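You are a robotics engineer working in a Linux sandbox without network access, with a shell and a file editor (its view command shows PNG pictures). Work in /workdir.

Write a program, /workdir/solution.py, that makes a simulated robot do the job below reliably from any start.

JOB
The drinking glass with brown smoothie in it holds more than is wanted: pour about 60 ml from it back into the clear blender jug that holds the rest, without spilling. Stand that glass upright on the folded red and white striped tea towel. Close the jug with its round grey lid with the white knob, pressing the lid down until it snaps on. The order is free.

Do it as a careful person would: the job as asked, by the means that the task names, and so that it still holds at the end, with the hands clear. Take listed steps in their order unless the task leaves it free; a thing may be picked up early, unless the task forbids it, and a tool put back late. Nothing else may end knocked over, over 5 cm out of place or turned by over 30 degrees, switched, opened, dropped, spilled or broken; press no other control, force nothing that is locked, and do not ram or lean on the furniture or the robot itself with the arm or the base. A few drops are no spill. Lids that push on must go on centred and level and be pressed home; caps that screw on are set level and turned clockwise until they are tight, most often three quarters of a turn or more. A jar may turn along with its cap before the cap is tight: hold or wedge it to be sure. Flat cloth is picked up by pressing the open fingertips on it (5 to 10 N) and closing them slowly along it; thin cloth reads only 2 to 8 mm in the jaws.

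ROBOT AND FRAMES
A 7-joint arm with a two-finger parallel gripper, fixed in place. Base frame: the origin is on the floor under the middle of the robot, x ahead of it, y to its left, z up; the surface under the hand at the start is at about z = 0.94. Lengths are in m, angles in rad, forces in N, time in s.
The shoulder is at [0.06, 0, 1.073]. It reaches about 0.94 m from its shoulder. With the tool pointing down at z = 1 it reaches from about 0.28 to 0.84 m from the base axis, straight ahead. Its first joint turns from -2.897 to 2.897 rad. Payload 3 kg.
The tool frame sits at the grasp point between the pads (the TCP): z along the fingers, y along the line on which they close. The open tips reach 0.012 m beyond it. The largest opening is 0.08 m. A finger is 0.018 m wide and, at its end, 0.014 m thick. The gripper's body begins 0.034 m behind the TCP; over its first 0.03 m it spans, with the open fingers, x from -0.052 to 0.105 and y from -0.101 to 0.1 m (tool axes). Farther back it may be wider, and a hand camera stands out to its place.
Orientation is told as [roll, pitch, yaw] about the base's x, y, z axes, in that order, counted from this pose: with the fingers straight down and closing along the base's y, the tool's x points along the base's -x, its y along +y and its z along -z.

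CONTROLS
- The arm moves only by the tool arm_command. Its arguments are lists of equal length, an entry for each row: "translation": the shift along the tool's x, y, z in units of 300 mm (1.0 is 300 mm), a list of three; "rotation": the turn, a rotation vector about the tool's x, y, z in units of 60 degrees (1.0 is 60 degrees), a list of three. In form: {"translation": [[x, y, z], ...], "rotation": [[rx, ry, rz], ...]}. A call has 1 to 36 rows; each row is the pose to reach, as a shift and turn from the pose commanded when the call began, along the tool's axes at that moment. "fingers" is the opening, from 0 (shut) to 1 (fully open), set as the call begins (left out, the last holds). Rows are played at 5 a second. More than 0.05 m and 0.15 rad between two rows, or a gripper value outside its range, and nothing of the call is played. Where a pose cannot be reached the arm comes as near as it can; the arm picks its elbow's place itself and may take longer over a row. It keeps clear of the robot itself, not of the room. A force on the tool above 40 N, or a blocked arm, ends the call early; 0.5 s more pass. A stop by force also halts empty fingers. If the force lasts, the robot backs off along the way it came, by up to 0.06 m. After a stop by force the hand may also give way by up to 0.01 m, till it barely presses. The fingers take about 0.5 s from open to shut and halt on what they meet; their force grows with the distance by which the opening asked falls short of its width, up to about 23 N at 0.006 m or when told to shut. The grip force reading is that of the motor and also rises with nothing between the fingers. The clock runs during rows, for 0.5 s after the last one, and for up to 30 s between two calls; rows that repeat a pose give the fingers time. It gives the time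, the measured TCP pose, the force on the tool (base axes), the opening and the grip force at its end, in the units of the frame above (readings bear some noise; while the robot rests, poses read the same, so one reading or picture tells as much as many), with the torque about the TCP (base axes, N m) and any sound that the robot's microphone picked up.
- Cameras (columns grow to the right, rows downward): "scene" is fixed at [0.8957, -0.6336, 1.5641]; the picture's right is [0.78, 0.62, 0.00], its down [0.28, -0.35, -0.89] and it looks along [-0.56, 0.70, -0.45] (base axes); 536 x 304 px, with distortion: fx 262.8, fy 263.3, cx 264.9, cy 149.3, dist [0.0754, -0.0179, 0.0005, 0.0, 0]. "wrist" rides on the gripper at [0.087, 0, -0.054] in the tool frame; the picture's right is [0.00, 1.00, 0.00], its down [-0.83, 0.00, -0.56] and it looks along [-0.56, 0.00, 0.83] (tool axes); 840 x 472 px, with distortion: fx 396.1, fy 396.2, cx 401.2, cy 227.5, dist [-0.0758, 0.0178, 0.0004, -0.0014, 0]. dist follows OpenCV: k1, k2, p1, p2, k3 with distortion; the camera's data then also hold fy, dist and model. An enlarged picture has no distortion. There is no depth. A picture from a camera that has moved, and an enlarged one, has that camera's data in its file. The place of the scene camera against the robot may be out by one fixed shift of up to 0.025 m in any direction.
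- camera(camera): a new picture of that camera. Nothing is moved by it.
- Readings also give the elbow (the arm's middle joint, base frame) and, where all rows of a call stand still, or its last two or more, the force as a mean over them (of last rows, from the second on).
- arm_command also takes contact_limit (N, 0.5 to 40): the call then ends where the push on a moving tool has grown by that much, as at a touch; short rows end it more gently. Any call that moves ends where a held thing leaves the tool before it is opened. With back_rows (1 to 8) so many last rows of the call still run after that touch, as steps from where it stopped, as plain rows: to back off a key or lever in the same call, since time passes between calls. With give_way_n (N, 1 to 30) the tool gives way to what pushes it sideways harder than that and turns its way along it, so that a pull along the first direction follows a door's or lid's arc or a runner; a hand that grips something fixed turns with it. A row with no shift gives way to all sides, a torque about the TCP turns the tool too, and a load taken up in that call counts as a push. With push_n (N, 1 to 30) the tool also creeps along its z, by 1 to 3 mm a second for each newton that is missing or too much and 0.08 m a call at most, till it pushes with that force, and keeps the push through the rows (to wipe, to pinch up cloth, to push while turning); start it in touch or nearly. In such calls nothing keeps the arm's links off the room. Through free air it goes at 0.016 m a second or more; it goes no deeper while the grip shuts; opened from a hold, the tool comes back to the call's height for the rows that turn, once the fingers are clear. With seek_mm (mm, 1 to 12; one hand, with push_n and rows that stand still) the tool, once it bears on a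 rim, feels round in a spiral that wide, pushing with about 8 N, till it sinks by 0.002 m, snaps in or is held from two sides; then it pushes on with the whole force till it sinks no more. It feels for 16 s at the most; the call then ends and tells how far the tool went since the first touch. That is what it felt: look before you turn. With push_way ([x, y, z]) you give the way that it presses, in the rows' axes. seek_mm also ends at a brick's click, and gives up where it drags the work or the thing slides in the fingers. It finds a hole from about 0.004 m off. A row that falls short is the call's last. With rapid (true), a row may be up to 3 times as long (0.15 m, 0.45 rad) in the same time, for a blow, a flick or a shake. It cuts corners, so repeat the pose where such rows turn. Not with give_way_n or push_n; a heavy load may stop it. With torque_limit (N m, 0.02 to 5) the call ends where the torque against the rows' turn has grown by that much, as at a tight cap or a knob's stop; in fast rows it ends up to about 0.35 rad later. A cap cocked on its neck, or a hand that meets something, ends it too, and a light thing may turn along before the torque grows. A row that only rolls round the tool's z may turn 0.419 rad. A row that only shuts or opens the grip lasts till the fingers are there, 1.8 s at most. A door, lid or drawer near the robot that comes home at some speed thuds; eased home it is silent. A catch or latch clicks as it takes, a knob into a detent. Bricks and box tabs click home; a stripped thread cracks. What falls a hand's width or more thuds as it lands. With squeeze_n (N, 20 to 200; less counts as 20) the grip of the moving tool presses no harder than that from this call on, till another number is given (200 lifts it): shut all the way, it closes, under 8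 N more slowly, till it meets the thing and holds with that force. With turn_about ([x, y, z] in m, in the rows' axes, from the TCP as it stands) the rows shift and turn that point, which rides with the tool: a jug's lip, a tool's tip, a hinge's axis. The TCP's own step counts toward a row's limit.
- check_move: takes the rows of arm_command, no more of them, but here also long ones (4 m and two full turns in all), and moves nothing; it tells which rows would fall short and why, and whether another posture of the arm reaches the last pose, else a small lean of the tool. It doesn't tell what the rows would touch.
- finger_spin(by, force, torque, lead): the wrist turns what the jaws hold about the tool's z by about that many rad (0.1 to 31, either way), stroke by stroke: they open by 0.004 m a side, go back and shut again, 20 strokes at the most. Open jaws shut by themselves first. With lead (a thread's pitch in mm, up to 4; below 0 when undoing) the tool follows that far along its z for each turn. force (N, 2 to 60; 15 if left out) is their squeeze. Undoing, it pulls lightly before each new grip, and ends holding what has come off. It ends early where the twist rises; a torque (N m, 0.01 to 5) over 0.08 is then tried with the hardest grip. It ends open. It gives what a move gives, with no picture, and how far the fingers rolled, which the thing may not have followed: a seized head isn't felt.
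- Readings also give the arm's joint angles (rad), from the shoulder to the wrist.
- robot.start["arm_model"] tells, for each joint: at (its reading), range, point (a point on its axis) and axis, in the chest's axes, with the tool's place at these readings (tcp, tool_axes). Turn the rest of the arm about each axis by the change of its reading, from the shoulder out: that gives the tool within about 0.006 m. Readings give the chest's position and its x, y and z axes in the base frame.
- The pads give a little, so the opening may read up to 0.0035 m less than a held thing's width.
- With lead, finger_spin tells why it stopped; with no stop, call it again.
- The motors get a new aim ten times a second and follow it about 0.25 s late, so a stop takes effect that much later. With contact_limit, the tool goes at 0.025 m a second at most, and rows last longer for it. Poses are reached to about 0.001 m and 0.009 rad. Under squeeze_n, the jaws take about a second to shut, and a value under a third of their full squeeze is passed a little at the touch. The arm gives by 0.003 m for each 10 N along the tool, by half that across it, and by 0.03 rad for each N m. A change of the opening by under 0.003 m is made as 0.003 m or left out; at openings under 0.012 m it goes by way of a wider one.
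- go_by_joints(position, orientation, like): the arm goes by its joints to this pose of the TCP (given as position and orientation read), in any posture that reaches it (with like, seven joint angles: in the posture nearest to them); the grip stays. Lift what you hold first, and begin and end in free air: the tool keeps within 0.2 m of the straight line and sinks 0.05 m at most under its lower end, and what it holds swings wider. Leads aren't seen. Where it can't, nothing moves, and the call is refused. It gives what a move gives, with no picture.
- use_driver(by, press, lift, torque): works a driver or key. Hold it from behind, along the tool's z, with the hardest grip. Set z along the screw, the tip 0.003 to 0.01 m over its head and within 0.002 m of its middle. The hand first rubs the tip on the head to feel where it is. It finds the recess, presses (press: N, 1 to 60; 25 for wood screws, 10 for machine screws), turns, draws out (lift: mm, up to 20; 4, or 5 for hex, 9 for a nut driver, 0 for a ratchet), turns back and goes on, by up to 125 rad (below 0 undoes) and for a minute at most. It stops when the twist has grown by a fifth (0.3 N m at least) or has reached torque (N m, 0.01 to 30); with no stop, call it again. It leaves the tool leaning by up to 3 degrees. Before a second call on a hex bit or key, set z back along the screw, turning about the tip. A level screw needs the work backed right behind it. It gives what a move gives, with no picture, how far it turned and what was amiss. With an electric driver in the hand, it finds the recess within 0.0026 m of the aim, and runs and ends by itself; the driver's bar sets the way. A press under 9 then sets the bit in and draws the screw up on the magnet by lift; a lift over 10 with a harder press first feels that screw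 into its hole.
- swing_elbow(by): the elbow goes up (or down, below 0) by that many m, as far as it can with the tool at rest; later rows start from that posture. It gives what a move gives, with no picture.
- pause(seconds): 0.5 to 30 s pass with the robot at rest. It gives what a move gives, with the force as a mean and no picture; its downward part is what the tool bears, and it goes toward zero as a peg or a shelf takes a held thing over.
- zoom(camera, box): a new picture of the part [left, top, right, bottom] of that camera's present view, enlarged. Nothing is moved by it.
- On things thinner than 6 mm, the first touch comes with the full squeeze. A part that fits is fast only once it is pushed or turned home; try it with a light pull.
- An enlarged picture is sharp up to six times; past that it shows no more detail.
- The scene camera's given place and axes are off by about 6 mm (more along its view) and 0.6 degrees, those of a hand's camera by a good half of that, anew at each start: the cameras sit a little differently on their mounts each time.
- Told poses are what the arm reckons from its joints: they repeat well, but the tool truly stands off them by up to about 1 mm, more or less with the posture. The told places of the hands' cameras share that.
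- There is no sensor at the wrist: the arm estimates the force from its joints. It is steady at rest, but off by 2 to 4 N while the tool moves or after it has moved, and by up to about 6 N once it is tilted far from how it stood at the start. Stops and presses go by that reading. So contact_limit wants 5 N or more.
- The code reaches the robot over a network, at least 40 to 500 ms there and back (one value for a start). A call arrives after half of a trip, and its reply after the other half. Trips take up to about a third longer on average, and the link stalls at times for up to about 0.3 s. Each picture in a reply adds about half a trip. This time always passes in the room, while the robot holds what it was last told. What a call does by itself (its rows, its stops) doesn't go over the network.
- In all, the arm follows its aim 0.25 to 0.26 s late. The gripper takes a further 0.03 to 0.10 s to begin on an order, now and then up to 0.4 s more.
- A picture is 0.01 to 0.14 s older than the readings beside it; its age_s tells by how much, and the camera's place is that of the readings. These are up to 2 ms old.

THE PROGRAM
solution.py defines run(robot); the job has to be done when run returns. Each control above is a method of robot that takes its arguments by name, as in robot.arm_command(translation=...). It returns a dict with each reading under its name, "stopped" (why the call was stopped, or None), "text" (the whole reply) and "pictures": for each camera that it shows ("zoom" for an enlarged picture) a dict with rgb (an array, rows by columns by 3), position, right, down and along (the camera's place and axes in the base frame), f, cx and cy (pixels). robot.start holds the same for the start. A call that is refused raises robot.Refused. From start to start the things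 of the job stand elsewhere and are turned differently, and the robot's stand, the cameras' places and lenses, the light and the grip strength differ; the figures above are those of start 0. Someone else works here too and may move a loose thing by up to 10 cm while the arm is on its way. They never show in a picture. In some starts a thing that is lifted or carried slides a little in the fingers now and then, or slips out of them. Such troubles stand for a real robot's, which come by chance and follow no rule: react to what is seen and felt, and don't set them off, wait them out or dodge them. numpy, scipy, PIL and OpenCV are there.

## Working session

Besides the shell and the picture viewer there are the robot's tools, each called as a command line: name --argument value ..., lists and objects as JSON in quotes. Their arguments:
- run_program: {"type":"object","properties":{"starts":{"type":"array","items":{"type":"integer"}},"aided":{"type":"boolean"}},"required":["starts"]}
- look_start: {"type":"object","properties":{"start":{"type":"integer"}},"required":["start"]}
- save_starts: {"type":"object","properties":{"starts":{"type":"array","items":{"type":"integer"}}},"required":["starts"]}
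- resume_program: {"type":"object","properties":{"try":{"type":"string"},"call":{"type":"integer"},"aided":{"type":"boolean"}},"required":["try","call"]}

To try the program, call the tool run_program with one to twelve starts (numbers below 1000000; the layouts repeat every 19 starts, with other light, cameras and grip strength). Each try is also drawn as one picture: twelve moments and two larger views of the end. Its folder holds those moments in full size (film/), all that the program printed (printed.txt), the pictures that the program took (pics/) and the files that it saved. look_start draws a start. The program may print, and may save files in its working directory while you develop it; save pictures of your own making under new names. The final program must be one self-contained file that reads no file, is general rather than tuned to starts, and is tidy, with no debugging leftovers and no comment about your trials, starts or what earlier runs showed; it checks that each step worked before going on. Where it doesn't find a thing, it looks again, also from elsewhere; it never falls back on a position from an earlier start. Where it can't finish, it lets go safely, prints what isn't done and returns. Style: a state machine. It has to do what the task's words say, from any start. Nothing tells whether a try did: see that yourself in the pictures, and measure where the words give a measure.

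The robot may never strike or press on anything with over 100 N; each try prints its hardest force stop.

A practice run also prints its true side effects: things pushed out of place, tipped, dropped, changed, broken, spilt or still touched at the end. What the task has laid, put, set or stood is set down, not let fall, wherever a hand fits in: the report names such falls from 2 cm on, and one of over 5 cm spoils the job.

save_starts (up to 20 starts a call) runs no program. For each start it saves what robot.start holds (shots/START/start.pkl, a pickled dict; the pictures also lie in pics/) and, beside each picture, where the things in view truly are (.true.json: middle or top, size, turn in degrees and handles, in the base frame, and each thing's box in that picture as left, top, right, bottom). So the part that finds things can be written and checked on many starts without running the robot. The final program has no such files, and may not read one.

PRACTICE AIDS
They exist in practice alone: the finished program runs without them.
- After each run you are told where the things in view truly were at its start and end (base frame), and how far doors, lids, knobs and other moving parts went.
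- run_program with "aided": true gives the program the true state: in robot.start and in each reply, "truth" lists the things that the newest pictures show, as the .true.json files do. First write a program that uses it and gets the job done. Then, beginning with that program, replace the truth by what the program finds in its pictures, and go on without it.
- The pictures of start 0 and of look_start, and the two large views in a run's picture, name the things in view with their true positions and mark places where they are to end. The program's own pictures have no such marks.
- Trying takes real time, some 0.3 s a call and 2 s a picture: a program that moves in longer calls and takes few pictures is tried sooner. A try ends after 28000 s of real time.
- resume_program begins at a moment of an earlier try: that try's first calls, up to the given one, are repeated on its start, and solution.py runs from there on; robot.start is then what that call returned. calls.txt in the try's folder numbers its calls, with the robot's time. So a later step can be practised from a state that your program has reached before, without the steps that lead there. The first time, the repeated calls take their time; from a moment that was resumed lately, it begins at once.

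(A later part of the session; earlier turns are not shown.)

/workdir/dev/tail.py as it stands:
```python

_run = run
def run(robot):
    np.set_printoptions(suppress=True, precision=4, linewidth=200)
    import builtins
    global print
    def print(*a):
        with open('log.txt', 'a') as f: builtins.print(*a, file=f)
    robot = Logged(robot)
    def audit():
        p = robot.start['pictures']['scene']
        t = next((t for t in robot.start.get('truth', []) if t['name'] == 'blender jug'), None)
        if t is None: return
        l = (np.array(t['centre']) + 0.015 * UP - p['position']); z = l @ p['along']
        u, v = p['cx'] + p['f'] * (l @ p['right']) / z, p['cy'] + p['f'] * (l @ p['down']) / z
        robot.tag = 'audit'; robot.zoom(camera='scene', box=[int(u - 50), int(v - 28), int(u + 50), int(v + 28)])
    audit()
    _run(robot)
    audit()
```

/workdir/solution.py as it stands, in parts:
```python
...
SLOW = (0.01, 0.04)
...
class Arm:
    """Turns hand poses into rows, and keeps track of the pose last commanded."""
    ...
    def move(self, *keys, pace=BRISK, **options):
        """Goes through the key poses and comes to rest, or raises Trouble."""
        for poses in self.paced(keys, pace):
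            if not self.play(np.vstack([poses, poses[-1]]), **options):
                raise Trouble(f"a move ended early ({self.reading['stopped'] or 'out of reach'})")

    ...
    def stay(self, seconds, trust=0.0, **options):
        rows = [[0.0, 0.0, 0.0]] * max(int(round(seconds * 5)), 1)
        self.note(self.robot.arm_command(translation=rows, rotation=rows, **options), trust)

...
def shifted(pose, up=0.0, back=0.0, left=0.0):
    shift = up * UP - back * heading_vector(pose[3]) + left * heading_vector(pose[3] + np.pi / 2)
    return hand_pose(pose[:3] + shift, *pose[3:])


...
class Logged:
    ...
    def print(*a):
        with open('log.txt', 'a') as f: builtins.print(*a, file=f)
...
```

```bash
cd /workdir; cat src/60_job.py
```

```text
# ---------------------------------------------------------------- the job

TRAVEL_Z = WORKTOP_Z + JUG_HEIGHT + 0.09
SIDE_HEADINGS = rad(np.r_[10:50:5, 50:151:10, 210:311:10, 315:351:5])
TOP_HEADINGS = rad(np.arange(80, 281, 20))
INNER_SWEEP = rad(np.arange(-84, 85, 42))
OUTER_SWEEP = rad(np.arange(-84, 85, 21))
MIRRORED_COST = 1.5  # the wrist has less room to turn at headings past half a turn
GLASS_DIP = rad(14)
GLASS_GRASP_HEIGHT = 0.060
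GLASS_GRASP_AHEAD = 0.0095
KNOB_GRASP_HEIGHT = 0.0365
KNOB_LOOSE = 0.55
LID_SEAT = JUG_HEIGHT - LID_PLUG
LID_GRIP = np.array([0.0, 0.0, KNOB_GRASP_HEIGHT - LID_EDGE_HEIGHT, rad(90), 0.0])
LID_PUSHES = (15, 22, 30)
LID_BALLS = np.array([[0.05 * np.cos(a), 0.05 * np.sin(a), 0.02, 0.02] for a in rad(np.arange(0, 360, 45))])
GLASS_BALLS = ((-0.025, -0.055, -0.082, -0.115), (0.045, 0.038, 0.034, 0.032))  # the last one allows for a slip
HELD_GAPS = {"glass": (0.06, 0.09), "lid": (0.028, 0.048)}
POUR_CLEARANCE = 0.02
SLIP_CLEARANCE = 0.04
POUR_LEAD = 0.02
POUR_PACE = (0.004, rad(0.8))
POUR_SECONDS = 2.5
POUR_RESERVE_ML = 1.5
POUR_TOLERANCE_ML = 4.5
MOST_POURS = 7
MOST_REGRASPS = 5
MOST_TROUBLES = 8
MOST_STEPS = 150


def raised(pose, z=TRAVEL_Z):
    return hand_pose(at_height(pose, max(pose[2], z)), *pose[3:])


def shifted(pose, up=0.0, back=0.0, left=0.0):
    shift = up * UP - back * heading_vector(pose[3]) + left * heading_vector(pose[3] + np.pi / 2)
    return hand_pose(pose[:3] + shift, *pose[3:])


def detours(here, goal, held):
    """Ways to a goal, three poses each: straight, by way of the travel height, and by way of a place to turn the wrist."""
    start, end = to_polar(raised(here)), to_polar(raised(goal))
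    reach, angle, z, heading, dip = end
    inner = from_polar([np.clip(reach, 0.4, 0.6), angle, z, np.clip(heading, rad(55), rad(305)), dip])
    drawn_in = from_polar([min(start[0], 0.58), *start[1:]])
    turning = from_polar([0.36, (start[1] + angle) / 2, max(start[2], z), np.pi, dip if held else rad(75)])
    return [[here, here, goal], [here, here, raised(goal)], [here, raised(here), raised(goal)],
            [here, raised(here, here[2] + 0.08), inner], [raised(here), turning, raised(goal)],
            [drawn_in, turning, raised(goal)]]


def around(place, reach=SEARCH_REACH):
    return disc_cells(place, reach)


def pour_lag(volume):
    """How far past brimming the thick smoothie needs to be tilted to run down to that volume in time."""
    return rad(2.65 + 0.04 * max(38.0 - volume, 0.0))


def grasp_way(foot, heading):
    """Poses from afar to the grasp of the glass that stands with its foot on a spot."""
    stops = ((0.18, 0.16), (0.09, 0.075), (GLASS_GRASP_HEIGHT, 0.04), (GLASS_GRASP_HEIGHT, GLASS_GRASP_AHEAD))
    return [shifted(hand_pose(foot, heading, GLASS_DIP), *stop) for stop in stops]


class Job:
    """The state machine. Each state is a method that does one step, checks it and names the next state."""

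    def __init__(self, robot):
        self.robot, self.arm, self.camera, self.room = robot, Arm(robot), Camera(), Room()
        self.held = self.grip = self.grip_gap = self.first_grip = self.taken_from = self.refuges = None
        self.full_ml = self.first_level = self.unloaded = None
        self.volumes, self.tried_headings = [], []
        self.extra_lag = 0.0
        self.poured = self.stood = self.closed = self.surveyed = self.grip_seen = False
        self.surveys = self.pours = self.regrasps = self.troubles = 0

    @property
    def left_ml(self):
        """What is in the glass, by the readings since the last pour."""
        return float(np.median(self.volumes or [150.0]))

    def run(self):
        state = self.survey
        for _ in range(MOST_STEPS):
            print(state.__name__, self.arm.reading["t"])  #D
            self.robot.tag = state.__name__  #D
            try:
                state = state()
            except (Trouble, self.robot.Refused, ValueError) as trouble:
                if not isinstance(trouble, Trouble): import traceback; print(traceback.format_exc())  #D
                print(f"{state.__name__}: {trouble}")
                self.troubles += 1
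                state = self.recover if self.troubles <= MOST_TROUBLES + 3 else None
            if state is None:
                break
        self.report()

    def report(self):
        amount = self.full_ml - self.left_ml if self.pours else 0.0
        steps = {"pouring the right amount": abs(amount - WANTED_ML) < 10.0,
                 "standing the glass on the towel": self.stood, "closing the jug": self.closed}
        left = [name for name, done in steps.items() if not done]
        print(f"Poured about {amount:.0f} ml.", "Not done: " + ", ".join(left) + "." if left else "The job is done.")

    def next_step(self):
        if not self.surveyed:
            return self.survey if self.troubles <= MOST_TROUBLES else None
        if not (self.poured and self.stood):
            return self.take_glass
        return self.inspect if self.closed else self.take_lid

    # ------------------------------------------------------------ looking and travelling

    def look(self):
        picture = self.robot.camera(camera="wrist")["pictures"]["wrist"]
        return View(picture, self.camera, self.arm.position, self.arm.axes, self.arm.gap)

    def held_balls(self):
        if self.held == "glass":
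            return np.column_stack([on_held(self.grip, 0.0, 0.0, GLASS_BALLS[0]), GLASS_BALLS[1]])
        return LID_BALLS if self.held == "lid" else NOTHING_HELD

    def travel(self, plans, extra=0.0, aim=(), aimed_legs=0):
        """Picks the best of the plans (lists of poses), goes to its first pose and tells which it was."""
        obstacles, aimed_at = self.room.obstacles(*aim)
        for _ in range(2):
            routes = [[*detour, *plan] for plan in plans for detour in detours(self.arm.pose, plan[0], self.held)]
            each = len(routes) // len(plans)
            index, cost = self.arm.choose(routes, obstacles, np.repeat(np.broadcast_to(extra, len(plans)), each),
                                          held=self.held_balls(), aimed_at=aimed_at, last_legs=aimed_legs)
            print('   route', index, index and index % each, round(cost, 2), None if index is None else np.degrees(to_polar(routes[index][3])[3]).round())  #D
            if cost < 0.8 * COLLISION:
                self.arm.move(*routes[index][:4], pace=CAREFUL if self.held == "glass" else BRISK)
                return index // each
            self.arm.raise_elbow()
        raise Trouble("no clear way was found")

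    def look_down(self, point, distance=0.31):
        """A picture of a point, from as nearly straight above as the arm gets."""
        choices = list(itertools.product(rad(np.arange(35, 326, 15)), (90, 80, 70, 60)))
        self.travel([[camera_pose(point, azimuth(point) + heading, rad(slope), distance)] for heading, slope in choices],
                    [(90 - slope) / 7 for _, slope in choices])
        return self.look()

    def approach(self, name, place, turns, way, aimed_legs):
        """Goes to the start of the way to a thing, from a side not tried before if that is easy. Gives the heading."""
        headings = azimuth(place) + turns
        shunned = MIRRORED_COST * (turns > np.pi) + sum(3 * np.exp(-((headings - tried) / rad(20)) ** 2)
                                                        for thing, tried in self.tried_headings if thing == name)
        heading = headings[self.travel([way(heading) for heading in headings], shunned, [name], aimed_legs)]
        self.tried_headings.append((name, heading))
        return heading

    def close_in(self, name, turns, way, aimed_legs, see_far, see_near):
        """Goes to the first two poses on the way to a thing and looks from each, until it stays put. Gives the heading."""
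        for _ in range(4):
            heading = self.approach(name, getattr(self.room, name), turns, way, aimed_legs)
            if see_far() <= 0.02:
                far, near = way(heading)[:2]
                self.arm.move(near, pace=CAREFUL)
                if see_near() <= 0.02:
                    return heading
                self.arm.move(raised(self.arm.pose, far[2]), pace=CAREFUL)
            self.tried_headings.pop()
        raise Trouble(f"the {name} does not stay in one place")

    # ------------------------------------------------------------ survey

    def take_in(self, views):
        """Calibrates the camera on these views and outlines the worktop. Gives its bare cells for each view."""
        for _ in range(2):
            calibrate(views, self.camera)
        bare = bare_cells(views)
        self.room.outline_worktop(bare.any(0))
        return bare

    def sweep(self):
        """Pictures from above: from near the base, then from farther out where there is worktop all round the hand."""
        arm, side, views = self.arm, 1 if azimuth(self.arm.pose) > 0 else -1, []
        inner = [from_polar([0.34, angle, WORKTOP_Z + 0.5, np.pi, rad(80)]) for angle in INNER_SWEEP[::-side]]
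        if self.surveys:
            self.travel([inner[1:2]])
        for pose in inner:
            arm.unwind(pose, [azimuth(pose), -0.29, 0.0, 1.33, 0.0, 2.26, 0.0])
            views.append(self.look())
        self.take_in(views)
        for angle in OUTER_SWEEP[::side] + rad(7) * (self.surveys % 3):
            eyes = [at_height(SHOULDER + reach * heading_vector(angle), WORKTOP_Z + 0.48) for reach in (0.68, 0.6)]
            eye = next((eye for eye in eyes if self.room.worktop[around(eye)].all()), None)
            if eye is not None:
                self.travel([[camera_pose(eye, angle + rad(turn), rad(85), 0.0)] for turn in (60, 120)], [0.0, 5.0])
                views.append(self.look())
        self.surveys += 1
        return views

    def survey(self):
        room, views = self.room, self.sweep()
        bare = self.take_in(views)
        room.find_things(views)
        room.map_clutter(views, bare)
        jug_seen = (room.lid is None and room.jug is not None and self.see_lid_on_jug()
                    or any(self.see_jug(spot) for spot in room.jug_spots(views, bare.any(0))))
        print('   found', room.glass, room.glass_foot, room.lid, room.lid_foot, room.towel, room.jug, room.jug_level, room.handle, self.camera.error)  #D
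        missing = [name for name in ("glass", "towel", "lid") if getattr(room, name) is None] + ([] if jug_seen else ["jug"])
        if missing:
            raise Trouble("not found: " + ", ".join(missing))
        if not (self.poured and self.stood):
            for place, side in ((room.towel, -1), (room.towel, 1), (room.glass, 1), (room.glass, -1)):
                beside = to_polar(hand_pose(place + 0.14 * heading_vector(azimuth(place) + side * rad(135)), 0.0, 0.0))
                views.append(self.look_down(from_polar([np.clip(beside[0], 0.3, 0.72), *beside[1:]])[:3], 0.45))
        room.map_clutter(views, bare_cells(views))
        self.surveyed, self.stood, self.closed = True, room.glass_on_towel(), self.closed and room.lid_foot > 0
        return self.next_step()

    def see_jug(self, guess):
        """Looks into the open jug near a place for where it stands, its level and its handle. Tells whether it is there."""
        room = self.room
        for aside in (0.0, 0.04, -0.04, 0.02):
            view = self.look_down(guess + JUG_USUAL_LEVEL * UP + aside * heading_vector(azimuth(guess) + np.pi / 2))
            found = find_jug(view, around(guess))
            print('   jug', found)  #D
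            if found is not None:
                moved, guess = apart(found[0], guess), found[0]
                (room.jug, room.jug_level), room.handle = found, find_handle(view, guess)
                if moved < 0.03:
                    return True
        return False

    def see_lid_on_jug(self):
        """Looks for the lid on top of the jug, and tells whether it is there."""
        room = self.room
        room.lid = find_lid(self.look_down(room.jug + JUG_HEIGHT * UP, 0.25), around(room.jug), LID_SEAT)
        if room.lid is not None:
            room.lid_foot = LID_SEAT
            room.move_jug(room.lid if self.closed else room.jug)
        return room.lid is not None

    # ------------------------------------------------------------ the glass

    def see_glass(self, view=None):
        """Finds the standing glass anew and tells by how much it has moved."""
        room = self.room
        place = find_glass(view or self.look(), around(room.glass), room.glass_foot, room.glass)
        if place is None:
            raise Trouble("the glass is not where it was")
        moved, room.glass = apart(place, room.glass), place
        print('   glass', place, round(moved, 4))  #D
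        return moved

    def take_glass(self):
        arm, room = self.arm, self.room

        def way(heading):
            poses = grasp_way(room.glass + room.glass_foot * UP, heading)
            return [*poses, shifted(poses[-1], 0.15)]

        *_, before, grasp, lifted = way(self.close_in("glass", SIDE_HEADINGS, way, 4, self.see_glass, self.see_glass))
        arm.move(before, pace=CAREFUL)
        arm.settle(before)
        arm.move(grasp, pace=SLOW)
        arm.grip()
        rim = room.glass + (room.glass_foot + GLASS_HEIGHT - BEAD_RADIUS) * UP
        self.grip, self.grip_gap = np.r_[(rim - grasp[:3]) @ tool_axes(*grasp[3:]), GLASS_DIP, 0.0], arm.gap
        self.check_glass(self.look())
        if not self.grip_seen:
            raise Trouble("the glass is not seen in the hand")
        self.held, self.first_grip, self.stood = "glass", self.grip, False
        self.refuges = itertools.cycle([self.stand_glass, self.put_glass_back])
        self.taken_from, room.glass = room.glass + room.glass_foot * UP, None
        arm.move(lifted, pace=CAREFUL)
        self.check_glass(self.look())
        if self.glass_has_slid() and self.may_regrasp():
            self.set_glass_down(self.taken_from, grasp[3])
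            return self.take_glass
        return self.stand_glass if self.poured else self.carry_glass

    def check_hold(self, name):
        least, most = HELD_GAPS[name]
        if not least < self.arm.gap < most:
            raise Trouble(f"the {name} is not in the hand")

    def check_glass(self, view):
        """Reads anew how the glass sits in the hand, and its volume. The tapered glass parts the fingers as it sinks."""
        self.check_hold("glass")
        sunk = (view.gap - self.grip_gap) / (2 * BORE_TAPER)
        felt = np.r_[on_held(self.grip, 0.0, 0.0, -sunk * (abs(sunk) > 0.004))[0], self.grip[3:]]
        grip, volume = see_held_glass(view, felt)
        self.grip_seen = grip is not None
        self.grip, self.grip_gap = grip if self.grip_seen else felt, view.gap
        print('   grip', (self.grip[:3] * 1000).round(1), np.degrees(self.grip[3:]).round(1), view.gap, self.grip_seen, 'tilt', np.degrees(held_tilt(view.tool, self.grip)).round(1), 'V', volume and round(volume, 1), see_held_glass.q)  #D
        if volume is not None:
< truncated lines 296-324 >
...rm.pose
        tilts = np.linspace(dip - self.grip[3], tilt, int(abs(tilt - dip + self.grip[3]) / rad(8)) + 2)
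        self.arm.move(*(self.pour_pose(heading, angle, **offsets) for angle in tilts[1:]), pace=pace)

    def carry_glass(self):
        """Brings the glass upright over the jug."""
        plans = [[self.pour_pose(heading, tilt) for tilt in rad([0, 30, 60, 90])]
                 for heading in azimuth(self.room.jug) + SIDE_HEADINGS]
        self.travel(plans, aim=["jug"], aimed_legs=3)
        self.arm.stay(0.8, trust=0.6)
        self.check_glass(self.look())
        return self.check_amount

    def check_amount(self):
        """Tells whether to pour more. A glass that has slid, or whose level is not clear, is first grasped anew."""
        if not self.pours:
            self.full_ml, self.first_level = self.left_ml, self.room.jug_level
        enough = self.left_ml < max(self.full_ml - WANTED_ML, 0.0) + POUR_TOLERANCE_ML or self.pours >= MOST_POURS
        sure = sum(abs(volume - self.left_ml) < 3.0 for volume in self.volumes) >= 2
        if (not sure or (self.glass_has_slid() and not enough)) and self.may_regrasp():
            return self.stand_glass
        if not self.volumes:
            raise Trouble("the level in the glass cannot be read")
        self.poured = enough
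        return self.stand_glass if enough else self.pour

    def sight_jug(self):
        """Finds the jug past the half tilted glass and tells by how much it has moved."""
        room = self.room
        for back, left in ((0.02, 0.0), (0.1, 0.06), (0.1, -0.06), (-0.05, 0.0)):
            self.tip(min(rad(45), brimming_tilt(self.left_ml) - rad(15)), back=back, left=left)
            place = glimpse_jug([self.look_past_glass()], room.jug, room.jug_level)
            print('   jug seen', None if place is None else (place - room.jug).round(4), glimpse_jug.q)  #D
            if place is not None:
                return room.move_jug(place)
        room.doubt("jug")
        raise Trouble("the jug is not where it was")

    def pour(self):
        """One careful tip, to the tilt at which the glass holds no more than it should; a large one stops a little short."""
        arm, target = self.arm, max(self.full_ml - WANTED_ML, 0.0)
        if self.sight_jug() > 0.02:
            arm.move(hand_pose(arm.pose[:3] + 0.05 * UP, arm.heading, self.grip[3]), pace=CAREFUL)
            return self.carry_glass
        aim = target + POUR_RESERVE_ML * min((self.left_ml - target) / 20.0, 1.0)
        self.tip(brimming_tilt(self.left_ml) - rad(4))
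        self.check_glass(self.look())
        self.pours += 1
        before, self.volumes = self.left_ml, [aim]
        self.tip(brimming_tilt(aim) + pour_lag(aim) + self.extra_lag, POUR_PACE)
        arm.stay(POUR_SECONDS, trust=0.6)
        view = self.look()
        self.tip(rad(12))
        self.check_glass(view)
        reached = held_tilt(view.tool, self.grip)
        self.volumes = [min(brimming_volume(reached - pour_lag(aim) - self.extra_lag), before)]
        for tilt in rad([12, 0]):
            self.tip(tilt)
            arm.stay(0.8, trust=0.6)
            self.check_glass(self.look())
        self.extra_lag = np.clip(reached - brimming_tilt(self.left_ml) - pour_lag(self.left_ml), rad(-1.5), rad(2.0))
        self.room.jug_level = self.first_level + 1e-6 * (self.full_ml - self.left_ml) / (np.pi * JUG_LIQUID_RADIUS ** 2)
        print('   POUR from', round(before, 1), 'aim', round(aim, 1), 'reached', np.degrees(reached).round(2), 'expected', round(self.volumes[0], 1), 'left', round(self.left_ml, 1), 'extra lag', np.degrees(self.extra_lag).round(2), 'poured', round(self.full_ml - self.left_ml, 1))  #D
        return self.check_amount

    def glass_way(self, spot, heading):
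        """Poses that bring the glass down on a spot, and the hand away; the hand stays steep enough to clear the worktop."""
        foot = on_held(self.grip, 0.0, 0.0, BEAD_RADIUS - GLASS_HEIGHT)[0]
        for dip in max(self.grip[3], GLASS_DIP - rad(4)) + rad(np.arange(20)):
            rest = pose_with(foot, spot + GLASS_FOOT_RADIUS * np.sin(dip - self.grip[3]) * UP, heading, dip)
            if hand_bottom(rest) > spot[2] + 0.004:
                break
        stops = ((0.15, 0.12), (0.07, 0.07), (0.035, 0.0), (0.0, 0.0))
        return [shifted(rest, *stop) for stop in stops] + grasp_way(spot, heading)[2::-1]

    def see_towel(self, view):
        """Finds the towel anew and tells by how much it has moved, or None."""
        room = self.room
        find_towel.q = None  #D
        found = find_towel(view, around(room.towel))
        print('   towel', found and (found[0] - room.towel).round(4), find_towel.q)  #D
        if found is None:
            return None
        moved = apart(found[0], room.towel)
        if moved > 0.02:
            room.towel, room.towel_turn = found
        return moved

    def stand_glass(self):
        arm, room = self.arm, self.room

        def way(heading):
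            return self.glass_way(room.towel + TOWEL_HEIGHT * UP, heading)

        def see_through_mouth():
            upright = arm.pose
            dip = min(rad(36), self.grip[3] + 0.6 * brimming_tilt(self.left_ml))
            arm.move(hand_pose(upright[:3], upright[3], dip), pace=CAREFUL)
            view = self.look_past_glass()
            arm.move(upright, pace=CAREFUL)
            moved = self.see_towel(view)
            if moved is None:
                room.doubt("towel")
                raise Trouble("the towel is not where it was")
            return moved

        heading = self.close_in("towel", SIDE_HEADINGS, way, 6, see_through_mouth,
                                lambda: self.see_towel(self.look_past_glass()) or 0.0)
        self.set_glass_down(room.towel + TOWEL_HEIGHT * UP, heading)
        self.check_glass_on_towel(self.look())
        return self.next_step()

    def check_glass_on_towel(self, view):
        self.stood = False
        self.see_glass(view)
        self.see_towel(view)
        self.stood = self.room.glass_on_towel()

    def set_glass_down(self, spot, heading):
        arm, room = self.arm, self.room
        arm.move(self.glass_way(spot, heading)[2], pace=CAREFUL)
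        self.check_glass(self.look())
        self.lower(self.glass_way(spot, heading)[3], 0.012)
        self.let_go()
        room.glass, room.glass_foot = at_height(spot, WORKTOP_Z), spot[2] - WORKTOP_Z
        far, near, before, grasp = grasp_way(spot, heading)
        arm.move(shifted(grasp, 0.0, 0.008), before, pace=SLOW)
        arm.move(near, far, pace=CAREFUL)

    def lower(self, rest, slack):
        """Lowers what is held until it is borne, which has to be at most slack above the pose of rest."""
        arm, height = self.arm, np.inf
        arm.move(shifted(rest, 0.012), pace=SLOW)
        arm.settle(shifted(rest, 0.012))
        arm.sounds, self.unloaded = "", arm.force
        for _ in range(4):
            touched = arm.touch(shifted(rest, -0.009), 6.0)
            sunk, height = height - (arm.position[2] - rest[2]), arm.position[2] - rest[2]
            print('   touch', touched, round(height, 4), arm.force, arm.sounds)  #D
            self.check_hold(self.held)
            if not touched or height < 0.003 or sunk < 0.0015:
                break
        if not touched or height > slack:
            raise Trouble(f"the {self.held} does not come to rest where it should")

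    def let_go(self):
        self.arm.stay(1.0, fingers=1.0)
        self.held = None

    # ------------------------------------------------------------ the lid

    def see_lid(self):
        """Finds the lying lid anew and tells by how much it has moved."""
        room, view = self.room, self.look()
        place = find_lid(view, around(room.lid), room.lid_foot)
        if place is None:
            raise Trouble("the lid is not where it was")
        moved, room.lid = apart(place, room.lid), place
        print('   lid', place, round(moved, 4))  #D
        return moved

    def take_lid(self):
        arm, room = self.arm, self.room
        if not room.lid_foot and not self.see_jug(room.jug):
            raise Trouble("the jug is not where it was")
        print('   JUG SAYS', round((room.jug_level - self.first_level) * 10100, 1), 'handle', room.handle)  #D

        def way(heading):
            foot = hand_pose(room.lid + room.lid_foot * UP, heading, rad(90))
            return [shifted(foot, *stop) for stop in ((0.22 - 0.4 * room.lid_foot, -0.03), (0.1, 0.0), (KNOB_GRASP_HEIGHT, 0.0))]

        _, above, grasp = way(self.close_in("lid", TOP_HEADINGS, way, 1, self.see_lid, self.see_lid))
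        arm.move(shifted(grasp, 0.015), pace=CAREFUL)
        arm.move(grasp, pace=SLOW)
        arm.settle(grasp)
        arm.grip()
        self.check_hold("lid")
        self.held, self.grip = "lid", LID_GRIP
        self.taken_from, room.lid = room.lid + room.lid_foot * UP, None
        arm.move(above, pace=CAREFUL)
        self.look_past_lid()
        return self.seat_lid

    def look_past_lid(self):
        """Reads anew how the lid sits in the hand, and gives the picture."""
        self.check_hold("lid")
        view = self.look()
        grip = see_lid_edge(view, self.grip)
        if grip is None:
            raise Trouble("the lid is not seen in the hand")
        print('   lid grip', (grip[:3] * 1000).round(1), np.degrees(grip[3:]).round(1), self.arm.gap, see_lid_edge.q)  #D
        hide_lid(view, grip)
        self.grip = grip
        return view

    def lid_over(self, spot, heading):
        """The pose in which the held lid lies level with its foot on a spot."""
        dip = self.grip[3] if abs(self.grip[3] - LID_GRIP[3]) > rad(2) else LID_GRIP[3]
        return pose_with(self.grip[:3], spot + LID_EDGE_HEIGHT * UP, heading, dip)

    def seat_lid(self):
        """Looks at the jug from both sides of the lid, then lowers the lid into its mouth."""
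        arm, room = self.arm, self.room

        def way(heading):
            seated = self.lid_over(room.jug + LID_SEAT * UP, heading)
            looks = [shifted(seated - [0, 0, 0, side * rad(35), 0], 0.06, 0.03, side * 0.13) for side in (1, -1)]
            return [*looks, shifted(seated, 0.035), seated]

        heading = self.approach("jug", room.jug, TOP_HEADINGS, way, 2)
        views = [self.look_past_lid()]
        arm.move(way(heading)[1])
        views.append(self.look_past_lid())
        place = glimpse_jug(views, room.jug, room.jug_level)
        print('   jug seen', None if place is None else (place - room.jug).round(4), glimpse_jug.q)  #D
        if place is None:
            room.doubt("jug")
            raise Trouble("the jug is not where it was")
        if apart(place, room.jug) > 0.004 and room.move_jug(place) > 0.02:
            return self.seat_lid
        arm.move(way(heading)[2], pace=CAREFUL)
        self.look_past_lid()
        self.lower(way(heading)[3], 0.004)
        return self.press_lid

    def bear_down(self, pushes):
        """Loosens the grip and presses the fingertips on the lid, which also frees pads wedged under the knob's brim."""
        arm = self.arm
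        arm.stay(0.6, fingers=KNOB_LOOSE)
        for push in pushes:
            arm.stay(2.0, push_n=push)
            print('   push', arm.position, arm.force, arm.sounds)  #D
            if arm.sounds.rfind("snap") > arm.sounds.rfind("pop"):
                break
        for _ in range(4):
            load = arm.force[2] - self.unloaded[2]
            if load > 3.0:
                arm.aim = arm.position
                arm.play([shifted(arm.pose, 0.001 + 0.00035 * load)] * 3, trust=1.0)

    def leave_lid(self):
        """Opens the hand, anew if the lid has followed a finger, and lifts it clear."""
        arm = self.arm
        for tries_left in (3, 2, 1, 0):
            self.let_go()
            left_behind = see_lid_edge(self.look(), self.grip)
            print('   left behind', None if left_behind is None else (left_behind[:3] * 1000).round(1), see_lid_edge.q)  #D
            if not tries_left or (left_behind is not None and abs(left_behind[1]) < 0.012):
                break
            arm.grip()
            self.bear_down(LID_PUSHES[1:])
        arm.move(shifted(arm.pose, 0.03), pace=SLOW)
        arm.move(shifted(arm.pose, 0.035))

    def press_lid(self):
        """Presses until the lid is heard to snap on; failing that, a light pull tells whether it is fast."""
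        arm, room = self.arm, self.room
        self.bear_down(LID_PUSHES)
        if "snap" not in arm.sounds:
            arm.grip()
            if not arm.touch(shifted(arm.pose, 0.008), 6.0):
                raise Trouble("the lid has not snapped on")
            self.bear_down(LID_PUSHES[1:])
        room.lid, room.lid_foot = room.jug, LID_SEAT
        self.leave_lid()
        self.closed = arm.sounds.rfind("snap") >= arm.sounds.rfind("pop")
        return self.next_step()

    # ------------------------------------------------------------ the end, and what goes wrong

    def inspect(self):
        """A last look, with the hand clear, at the lid on the jug and the glass on the towel."""
        if not self.see_lid_on_jug():
            raise Trouble("the lid is not seen on the jug")
        print('   lid on jug', self.room.lid)  #D
        self.check_glass_on_towel(self.look_down(self.room.glass + 0.05 * UP, 0.4))
        return None if self.stood else self.take_glass

    def recover(self):
        """Gets clear and has what is in the hand set down; after that the job goes on from a new survey."""
        arm, self.surveyed = self.arm, False
        arm.stay(0.4, trust=1.0)
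        if self.held is None or not HELD_GAPS[self.held][0] < arm.gap < HELD_GAPS[self.held][1]:
            self.let_go()
            if arm.pose[2] < TRAVEL_Z:
                arm.move(hand_pose(arm.aim - 0.05 * arm.aim_axes[:, 2], *arm.pose[3:]), pace=SLOW)
                arm.move(raised(arm.pose, min(arm.pose[2] + 0.12, TRAVEL_Z)), pace=CAREFUL)
            return self.next_step()
        clear = at_height(arm.aim, min(arm.aim[2] + 0.06, max(arm.aim[2], TRAVEL_Z + 0.03)))
        arm.move(hand_pose(clear, arm.heading, max(self.grip[3], GLASS_DIP)), pace=CAREFUL)
        return next(self.refuges) if self.held == "glass" else self.put_lid_back

    def put_glass_back(self):
        spot = self.taken_from
        self.set_glass_down(spot, self.approach("towel", spot, SIDE_HEADINGS, lambda heading: self.glass_way(spot, heading), 6))
        return self.next_step()

    def put_lid_back(self):
        spot = self.taken_from

        def way(heading):
            return [shifted(self.lid_over(spot, heading), height) for height in (0.1, 0.025, 0.0)]

        _, above, rest = way(self.approach("jug", spot, TOP_HEADINGS, way, 2))
        self.arm.move(above, pace=CAREFUL)
        self.lower(rest, 0.02)
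        self.bear_down(LID_PUSHES[:1])
        self.leave_lid()
        return self.recover


def run(robot):
    Job(robot).run()
```

```bash
cd /workdir; sed -n 290,330p src/60_job.py; cat dev/lg.sh; cat dev/build.sh; sh dev/lg.sh 026 64 | tail -60
```

```text
        felt = np.r_[on_held(self.grip, 0.0, 0.0, -sunk * (abs(sunk) > 0.004))[0], self.grip[3:]]
        grip, volume = see_held_glass(view, felt)
        self.grip_seen = grip is not None
        self.grip, self.grip_gap = grip if self.grip_seen else felt, view.gap
        print('   grip', (self.grip[:3] * 1000).round(1), np.degrees(self.grip[3:]).round(1), view.gap, self.grip_seen, 'tilt', np.degrees(held_tilt(view.tool, self.grip)).round(1), 'V', volume and round(volume, 1), see_held_glass.q)  #D
        if volume is not None:
            self.volumes.append(volume)

    def look_past_glass(self):
        view = self.look()
        self.check_glass(view)
        hide_glass(view, self.grip, self.left_ml)
        return view

    def glass_has_slid(self):
        def at_pads(grip):
            return on_held(grip, 0.0, 0.0, GLASS_GRASP_HEIGHT - GLASS_HEIGHT)[0]

        slide = (at_pads(self.grip) - at_pads(self.first_grip)) @ held_axes(self.grip)
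        turn = abs(self.grip[3] - self.first_grip[3])
        return not self.grip_seen or slide[0] > 0.006 or np.linalg.norm(slide) > 0.014 or turn > rad(10)

    def may_regrasp(self):
        self.regrasps += 1
        return self.regrasps <= MOST_REGRASPS

    def pour_pose(self, heading, tilt, back=0.0, left=0.0):
        """The glass tilted with its lip over the jug's mouth and its foot clear of the jug's rim."""
        height = (JUG_HEIGHT + POUR_CLEARANCE + GLASS_HEIGHT * max(np.cos(tilt + BORE_TAPER), 0.0)
                  + SLIP_CLEARANCE * max(np.cos(1.5 * tilt), 0.0))
        lip = on_held(self.grip, GLASS_RIM_RADIUS, 0.0, 0.0)[0]
        return shifted(pose_with(lip, self.room.jug, heading, self.grip[3] + tilt), height, POUR_LEAD + back, left)

    def tip(self, tilt, pace=CAREFUL, **offsets):
        *_, heading, dip = self.arm.pose
        tilts = np.linspace(dip - self.grip[3], tilt, int(abs(tilt - dip + self.grip[3]) / rad(8)) + 2)
        self.arm.move(*(self.pour_pose(heading, angle, **offsets) for angle in tilts[1:]), pace=pace)

    def carry_glass(self):
        """Brings the glass upright over the jug."""
        plans = [[self.pour_pose(heading, tilt) for tilt in rad([0, 30, 60, 90])]
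# short log: sh dev/lg.sh RUNNUMBER [starts...]
n=$1; shift
[ $# -eq 0 ] && set -- $(ls -d /workdir/runs/${n}_start* | sed 's/.*start//' | sort -n)
for s in "$@"; do f=/workdir/runs/${n}_start$s/log.txt; echo "== $s (layout $((s%19)))"; grep -E '^(   POUR|   JUG|   left behind|Poured|[a-z_]+:|   push|Trace|  File)' $f | sed -e 's/ handle.*//' -e 's/extra lag [-0-9.]* //' -e 's/^ *//' -e 's/push \[[^]]*\]/push/' | cut -c1-130 | uniq -c | sed 's/^ *1 //' | head -${LINES_MAX:-14} | tr '\n' '|' ; echo; grep -E '^[a-z_]+ [0-9]' $f | cut -d' ' -f1 | head -40 | tr '\n' ' ' | sed -e 's/survey take_glass carry_glass check_amount pour check_amount/START/' -e 's/stand_glass take_lid seat_lid press_lid inspect/END/'; echo; done
cd /workdir; python3 - "$@" <<'PY'
import glob, sys
parts=[open(f).read().strip('\n') for f in sorted(glob.glob('src/*.py'))]
if 'final' not in sys.argv: parts+=[open('dev/log.py').read(), open('dev/tail.py').read()]
else: parts=['\n'.join(l for l in p.split('\n') if not l.endswith('#D')) for p in parts]
open('solution.py','w').write('\n\n\n'.join(parts)+'\n')
PY
python3 -m pyflakes solution.py 2>/dev/null || python3 -c "import ast;ast.parse(open('/workdir/solution.py').read())"
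== 64 (layout 7)
POUR from 87.0 aim 28.4 reached 79.4 expected 26.4 left 26.7 poured 60.2|JUG SAYS 60.9|push [-0.27  4.76 13.26] snap|left behind [ -0.2 -19.6  19.8] 0.73|push [-0.49 -6.46 18.61] snappopsnap|left behind [  0.2 -15.6  20.5] 0.8|push [-0.26 -7.08 18.67] snappopsnappopsnap|left behind [ -0.7 -10.6  20.8] 0.77|Poured about 60 ml. The job is done.|
START END 
```

```bash
cd /workdir; cat runs/026_start64/log.txt | tail -60; ls runs/026_start64 | head -80
```

```text
   route 437 5 0.95 302.0
   route 434 2 0.06 302.0
take_glass 110.3
   route 52 4 1.75 60.0
   glass [0.8836 0.1292 0.94  ] 0.0006
   glass [0.8852 0.1312 0.94  ] 0.0025
   grip [52.3  0.  -4.6] [14.6 -0. ] 0.0748 True tilt 0.6 V 86.9 (0.54, 0.49, 0.67, 14.8)
   grip [52.7  0.4 -5. ] [14.7  0.1] 0.0748 True tilt 1.0 V 86.6 (0.54, 0.52, 0.69, 14.7)
carry_glass 153.4
   route 68 2 1.12 87.0
   grip [52.5  0.4 -4.1] [14.4  0. ] 0.0748 True tilt 0.4 V 87.2 (0.74, 0.74, 0.69, 14.5)
check_amount 163.8
pour 163.8
   grip [52.9  0.5 -4.5] [14.7  0.1] 0.0748 True tilt 44.4 V 88.1 (0.75, 0.75, 0.74, 15.1)
   jug seen [-0.0004  0.0007  0.    ] (0.69, 0.6)
   grip [52.7  0.1 -4.8] [15.1  0. ] 0.0748 True tilt 61.5 V None (0.73, 0.73)
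   grip [53.2  0.2 -4.5] [14.4  0. ] 0.0746 True tilt 79.4 V None (0.74, 0.74)
   grip [52.3  0.2 -4.1] [14.6 -0. ] 0.0746 True tilt 11.8 V 26.7 (0.72, 0.72, 0.74, 14.9)
   grip [52.3  0.6 -4. ] [14.3  0. ] 0.0746 True tilt 0.4 V 27.9 (0.72, 0.72, 0.69, 14.7)
   POUR from 87.0 aim 28.4 reached 79.4 expected 26.4 left 26.7 extra lag 0.0 poured 60.2
check_amount 195.4
stand_glass 195.4
   route 73 1 0.88 110.0
   grip [52.4 -0.1 -4.9] [15.3  0.1] 0.0746 True tilt 20.8 V 25.6 (0.75, 0.75, 0.49, 15.1)
   towel [-0.0003 -0.0026  0.    ] (0.89, np.float64(0.009))
   grip [52.3  0.  -4.7] [14.6  0. ] 0.0746 True tilt 0.6 V 27.5 (0.76, 0.76, 0.66, 14.8)
   towel [0.     0.0006 0.    ] (0.5, np.float64(0.006))
   grip [52.2  0.2 -4.3] [14.6  0. ] 0.0746 True tilt 0.2 V 27.6 (0.78, 0.78, 0.72, 14.9)
   touch True -0.0011 [0.  1.  1.2] 
   glass [0.4103 0.0011 0.94  ] 0.0005
   towel [ 0.0015 -0.005   0.    ] (0.74, np.float64(0.003))
take_lid 229.5
   route 72 0 0.4 84.0
   jug (array([0.5335, 0.3486, 0.94  ]), np.float64(0.14721334395513333))
   JUG SAYS 60.9 handle 2.6179938779914944
   route 6 0 0.37 97.0
   lid [ 0.5797 -0.2706  0.94  ] 0.0006
   lid [ 0.5798 -0.2708  0.94  ] 0.0002
   lid grip [-0.1  0.  19.7] [89.4 -0.2] 0.0376 0.87
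seat_lid 256.5
   route 24 0 1.78 136.0
   lid grip [ 0.2  1.  18.5] [89.4 -0.2] 0.0376 0.9
   lid grip [-0.3  0.8 19. ] [89.5 -0.7] 0.0376 0.91
   jug seen [0.0002 0.0017 0.    ] (0.6, 0.57)
   lid grip [-0.3  1.3 18.9] [89.6 -0.5] 0.0376 0.84
   touch True 0.0006 [-0.5  1.8  1.6] 
press_lid 278.1
   push [0.533  0.3494 1.2105] [-0.27  4.76 13.26] snap
   left behind [ -0.2 -19.6  19.8] 0.73
   push [0.5354 0.3411 1.211 ] [-0.49 -6.46 18.61] snappopsnap
   left behind [  0.2 -15.6  20.5] 0.8
   push [0.536  0.3393 1.2102] [-0.26 -7.08 18.67] snappopsnappopsnap
   left behind [ -0.7 -10.6  20.8] 0.77
inspect 324.4
   route 96 0 0.45 99.0
   lid on jug [0.5388 0.3296 0.94  ]
   route 144 0 0.35 130.0
   glass [0.4105 0.0016 0.94  ] 0.0005
   towel [0.0015 0.     0.    ] (0.62, np.float64(0.003))
Poured about 60 ml. The job is done.
000_start.pkl
001_survey.pkl
002_survey.pkl
003_survey.pkl
004_survey.pkl
005_survey.pkl
006_survey.pkl
007_survey.pkl
008_survey.pkl
009_survey.pkl
010_survey.pkl
011_survey.pkl
012_survey.pkl
013_survey.pkl
014_survey.pkl
015_survey.pkl
016_survey.pkl
017_survey.pkl
018_take_glass.pkl
019_take_glass.pkl
020_take_glass.pkl
021_take_glass.pkl
022_carry_glass.pkl
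023_pour.pkl
024_pour.pkl
025_pour.pkl
026_pour.pkl
027_pour.pkl
028_stand_glass.pkl
029_stand_glass.pkl
030_stand_glass.pkl
031_stand_glass.pkl
032_take_lid.pkl
033_take_lid.pkl
034_take_lid.pkl
035_take_lid.pkl
036_seat_lid.pkl
037_seat_lid.pkl
038_seat_lid.pkl
039_press_lid.pkl
040_press_lid.pkl
041_press_lid.pkl
042_inspect.pkl
043_inspect.pkl
calls.txt
film
film.png
log.txt
pics
printed.txt
solution.py
trace.txt
```

```bash
cd /workdir; cat dev/ex7.py 2>/dev/null | head -80; tail -22 runs/026_start64/calls.txt | cut -c1-200
```

```text
def run(robot):
    import builtins
    def print(*a):
        with open('log.txt', 'a') as f: builtins.print(*a, file=f)
    np.set_printoptions(suppress=True, precision=1, linewidth=200)
    job = Job(robot); arm = job.arm
    def truth(name='blender lid'):
        r = robot.camera(camera='wrist')
        t = [t for t in r['truth'] if t['name'] == name][0]
        return np.array(t['centre']), t['tilt'], t
    j = [t for t in robot.start['truth'] if t['name'] == 'blender jug'][0]
    jug = at_height(j['centre'], 0.94) + 0.023 * heading_vector(rad(j['yaw']))
    arm.unwind(from_polar([0.5, rad(-21), 1.25, np.pi, rad(90)]), [rad(-21), -0.1, 0, 1.5, 0, 1.6, 0])
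    c, _, _ = truth()
    grasp = hand_pose(at_height(c, 0.94) + 0.0368 * UP, azimuth(c) + np.pi, rad(90))
    arm.move(shifted(grasp, 0.05)); arm.move(grasp, pace=SLOW); arm.settle(grasp); arm.stay(1.2, fingers=0.0, squeeze_n=20)
    seat = hand_pose(jug + (0.235 + 0.036) * UP, azimuth(jug) + np.pi, rad(90))
    arm.move(raised(grasp), shifted(seat, 0.05)); arm.move(shifted(seat, 0.012), pace=SLOW); arm.settle(shifted(seat, 0.012))
    rng = np.random.default_rng(1)
    z = lambda: round((arm.position[2] - 1.175) * 1000, 1)
    c = at_height(jug, 1.199)
    for n in range(60):
        squeeze = (20, 200)[n % 2]
        if n:
            grasp = hand_pose(at_height(c, 1.175 + 0.0365), azimuth(c) + rad(rng.uniform(120, 240)), rad(90))
            arm.move(shifted(grasp, 0.02), pace=BRISK); arm.move(grasp, pace=SLOW); arm.settle(grasp)
        unloaded = arm.force
        if n: arm.stay(1.2, fingers=0.0, squeeze_n=squeeze)
        else: arm.touch(shifted(seat, -0.009), 6.0)
        arm.stay(2.0, push_n=15 if n else 22); zp = z()
        for _ in range(4):
            load = arm.force[2] - unloaded[2]
            if load > 3.0:
                arm.aim = arm.position
                arm.play([shifted(arm.pose, 0.00035 * load)] * 3, trust=1.0)
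        at = arm.position
        arm.stay(1.0, fingers=1.0); stop = arm.reading['stopped']; F = (arm.force - unloaded) @ arm.axes
        c2, tilt, r = truth()
        d = (c2 - at) @ arm.axes * 1000
        print(squeeze, zp, round(F[1], 1), round(d[1]), tilt, 'STUCK' if abs(d[1]) > 8 else '', stop or '', arm.sounds); arm.sounds = ''
        if abs(d[1]) > 15 and tilt > 0:
            for k in range(5):
                arm.stay(1.2, fingers=0.0, squeeze_n=20); arm.stay(1.0, fingers=1.0)
                c2, tilt, r = truth(); d = (c2 - at) @ arm.axes * 1000; print('  again', round(d[1]), tilt)
                if abs(d[1]) < 15: break
        arm.move(shifted(arm.pose, 0.03), pace=CAREFUL)
        c = c2
121 292.4 s arm_command
122 295.0 s arm_command
123 297.9 s arm_command
124 299.5 s arm_command
125 301.0 s arm_command
126 303.1 s arm_command
127 303.6 s camera
128 307.9 s arm_command
129 310.4 s arm_command
130 313.3 s arm_command
131 314.9 s arm_command
132 316.4 s arm_command
133 319.4 s arm_command
134 319.9 s camera
135 322.5 s arm_command
136 324.4 s arm_command
137 325.3 s check_move
138 329.1 s arm_command
139 329.4 s camera
140 330.6 s check_move
141 334.2 s arm_command
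142 334.6 s camera
```

View /workdir/runs/026_start64/film.png

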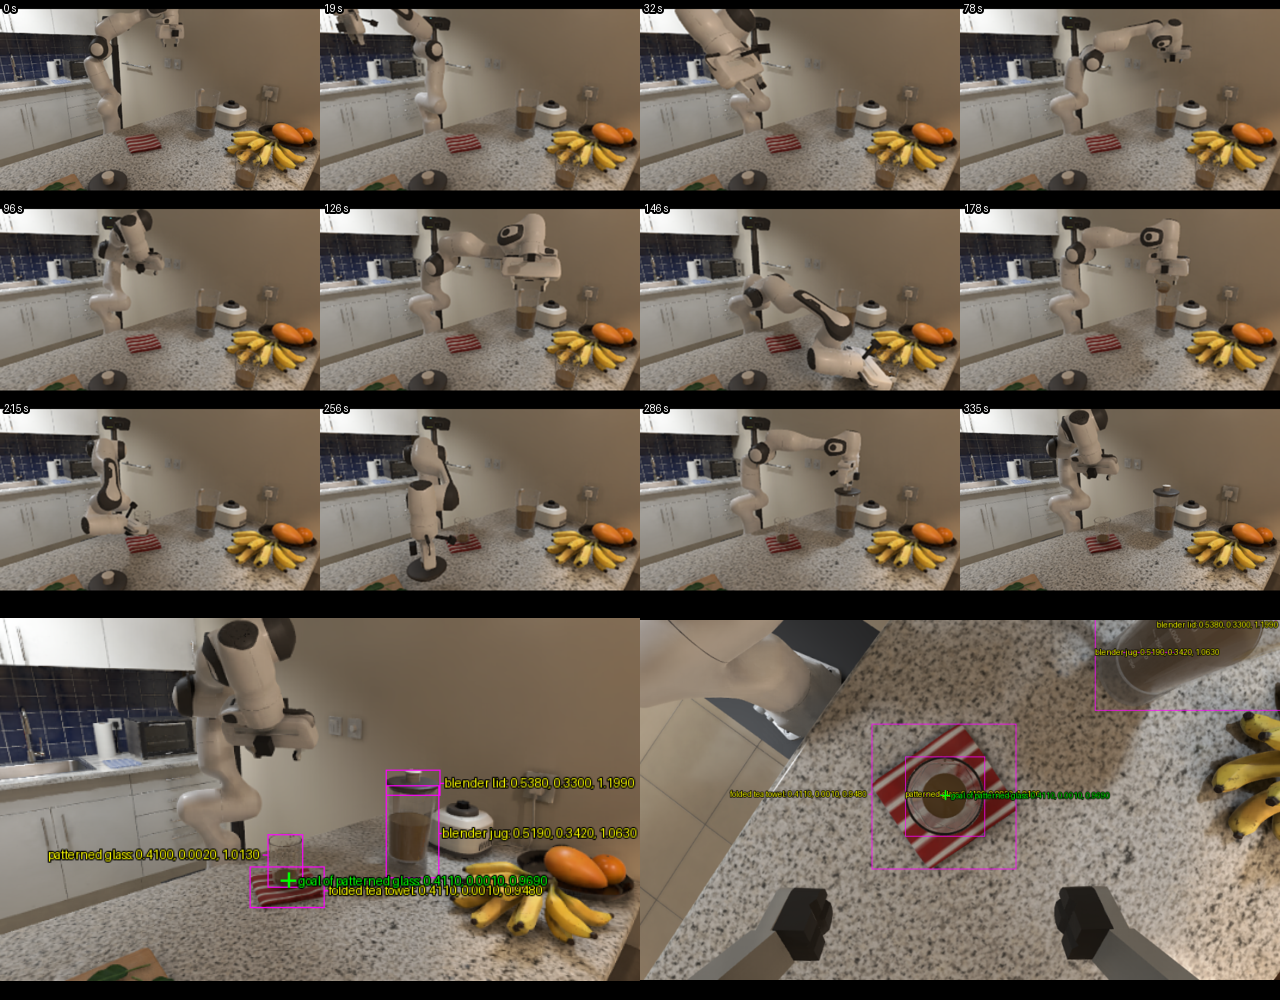

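```bash
cd /workdir; sed -n 108,123p runs/026_start64/calls.txt; tail -36 runs/026_start64/trace.txt | cut -c1-220 | head -24
```

```text
108 262.8 s camera
109 266.7 s arm_command
110 267.1 s camera
111 270.7 s arm_command
112 271.2 s camera
113 273.6 s arm_command
114 278.1 s arm_command
115 279.7 s arm_command
116 282.6 s arm_command
117 284.1 s arm_command
118 285.6 s arm_command
119 287.8 s arm_command
120 288.2 s camera
121 292.4 s arm_command
122 295.0 s arm_command
123 297.9 s arm_command
arm_command n=6 {} t=256.5 p=[0.5797, -0.2706, 1.0408] F=[-1.3, 1.5, -0.3] gap=0.0376 q=[-0.503, 0.14, 0.024, 1.972, -0.007, 1.028, 1.398]  
picture 35 take_lid
arm_command n=17 {} t=262.4 p=[0.5196, 0.2148, 1.2732] F=[-0.2, 0.8, 0.0] gap=0.0376 q=[-0.023, -0.162, 0.414, 1.717, 0.065, 1.573, 0.709]  
picture 36 seat_lid
arm_command n=13 {} t=266.7 p=[0.4505, 0.4518, 1.2732] F=[-1.8, 0.4, -0.2] gap=0.0376 q=[0.284, 0.194, 0.665, 1.344, -0.12, 1.642, 0.04]  
picture 37 seat_lid
arm_command n=11 {} t=270.7 p=[0.5333, 0.3472, 1.2462] F=[-2.6, 0.1, 0.9] gap=0.0376 q=[0.152, 0.112, 0.518, 1.496, -0.052, 1.548, 0.38]  
picture 38 seat_lid
arm_command n=6 {} t=273.6 p=[0.534, 0.3473, 1.2238] F=[-2.4, 1.1, 1.4] gap=0.0376 q=[0.148, 0.099, 0.515, 1.569, -0.047, 1.485, 0.375]  
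arm_command n=22 {'contact_limit': 6.0} t=278.1 p=[0.5336, 0.3485, 1.212] F=[-0.5, 1.8, 1.6] gap=0.0376 q=[0.148, 0.094, 0.513, 1.602, -0.047, 1.454, 0.377] stopped in row 18: the force on the tool changed by as much as 
arm_command n=3 {'fingers': 0.55} t=279.7 p=[0.5329, 0.3488, 1.2123] F=[-1.1, 3.4, 2.7] gap=0.0428 q=[0.15, 0.094, 0.513, 1.604, -0.047, 1.454, 0.377]  
arm_command n=10 {'push_n': 15} t=282.6 p=[0.533, 0.3494, 1.2105] F=[-1.0, 5.2, 15.8] gap=0.0428 q=[0.152, 0.091, 0.513, 1.613, -0.054, 1.443, 0.38]  snap
arm_command n=3 {} t=284.1 p=[0.5331, 0.3489, 1.2108] F=[-1.3, 3.4, 7.0] gap=0.0428 q=[0.152, 0.093, 0.513, 1.609, -0.052, 1.449, 0.379]  
arm_command n=3 {} t=285.6 p=[0.5332, 0.3486, 1.2109] F=[-1.1, 2.9, 1.2] gap=0.043 q=[0.15, 0.096, 0.511, 1.602, -0.045, 1.456, 0.38]  
arm_command n=5 {'fingers': 1.0} t=287.8 p=[0.5333, 0.3469, 1.2108] F=[-1.1, -0.5, 1.4] gap=0.08 q=[0.147, 0.087, 0.51, 1.616, -0.038, 1.443, 0.375]  
picture 39 press_lid
arm_command n=8 {'fingers': 0.0, 'squeeze_n': 20} t=292.4 p=[0.5343, 0.3456, 1.2143] F=[-0.2, -5.4, 8.8] gap=0.0378 q=[0.15, 0.096, 0.511, 1.597, -0.054, 1.464, 0.379]  pop
arm_command n=3 {'fingers': 0.55} t=295.0 p=[0.5348, 0.3442, 1.2142] F=[0.1, -2.4, 1.0] gap=0.0442 q=[0.152, 0.096, 0.51, 1.593, -0.066, 1.47, 0.382]  
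arm_command n=10 {'push_n': 22} t=297.9 p=[0.5354, 0.3411, 1.211] F=[-0.4, -7.0, 21.9] gap=0.0456 q=[0.148, 0.086, 0.506, 1.616, -0.059, 1.449, 0.375]  snap
arm_command n=3 {} t=299.5 p=[0.535, 0.3426, 1.2122] F=[-1.2, -4.5, 11.4] gap=0.0448 q=[0.147, 0.087, 0.506, 1.611, -0.047, 1.452, 0.374]  
arm_command n=3 {} t=301.0 p=[0.5348, 0.3432, 1.2128] F=[-1.9, -3.1, 3.7] gap=0.0444 q=[0.145, 0.087, 0.504, 1.609, -0.038, 1.454, 0.368]  
arm_command n=5 {'fingers': 1.0} t=303.1 p=[0.5348, 0.3445, 1.2115] F=[-2.0, -0.1, 1.7] gap=0.08 q=[0.147, 0.089, 0.506, 1.609, -0.037, 1.452, 0.37]  
picture 40 press_lid
arm_command n=8 {'fingers': 0.0, 'squeeze_n': 20} t=307.9 p=[0.535, 0.3427, 1.2136] F=[0.5, -4.3, 5.1] gap=0.0376 q=[0.147, 0.086, 0.504, 1.609, -0.045, 1.454, 0.374]  pop
```

```bash
cd /workdir; cat > dev/ex8.py <<'EOF'

def run(robot):
    np.set_printoptions(suppress=True, precision=4, linewidth=200)
    arm = Arm(robot)
    def truth(tag):
        r = robot.camera(camera='wrist')
        print(tag, arm.position, arm.force, arm.sounds, [(t['name'], t['centre'], t['tilt']) for t in r['truth'] if t['name'] in ('blender lid', 'blender jug')])
    truth('before')
    arm.stay(1.0, fingers=1.0)
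    truth('open')
    for k in range(4):
        arm.move(shifted(arm.pose, 0.008), pace=SLOW)
        truth('up')
    arm.move(shifted(arm.pose, 0.035))
    truth('clear')
EOF
sh dev/build.sh final; python3 - <<'EOF'
s=open('/workdir/solution.py').read()
s=s[:s.index('def run(robot):\n    Job')]+open('/workdir/dev/ex8.py').read()
open('/workdir/solution.py','w').write(s)
EOF
```

```text
(no output)
```

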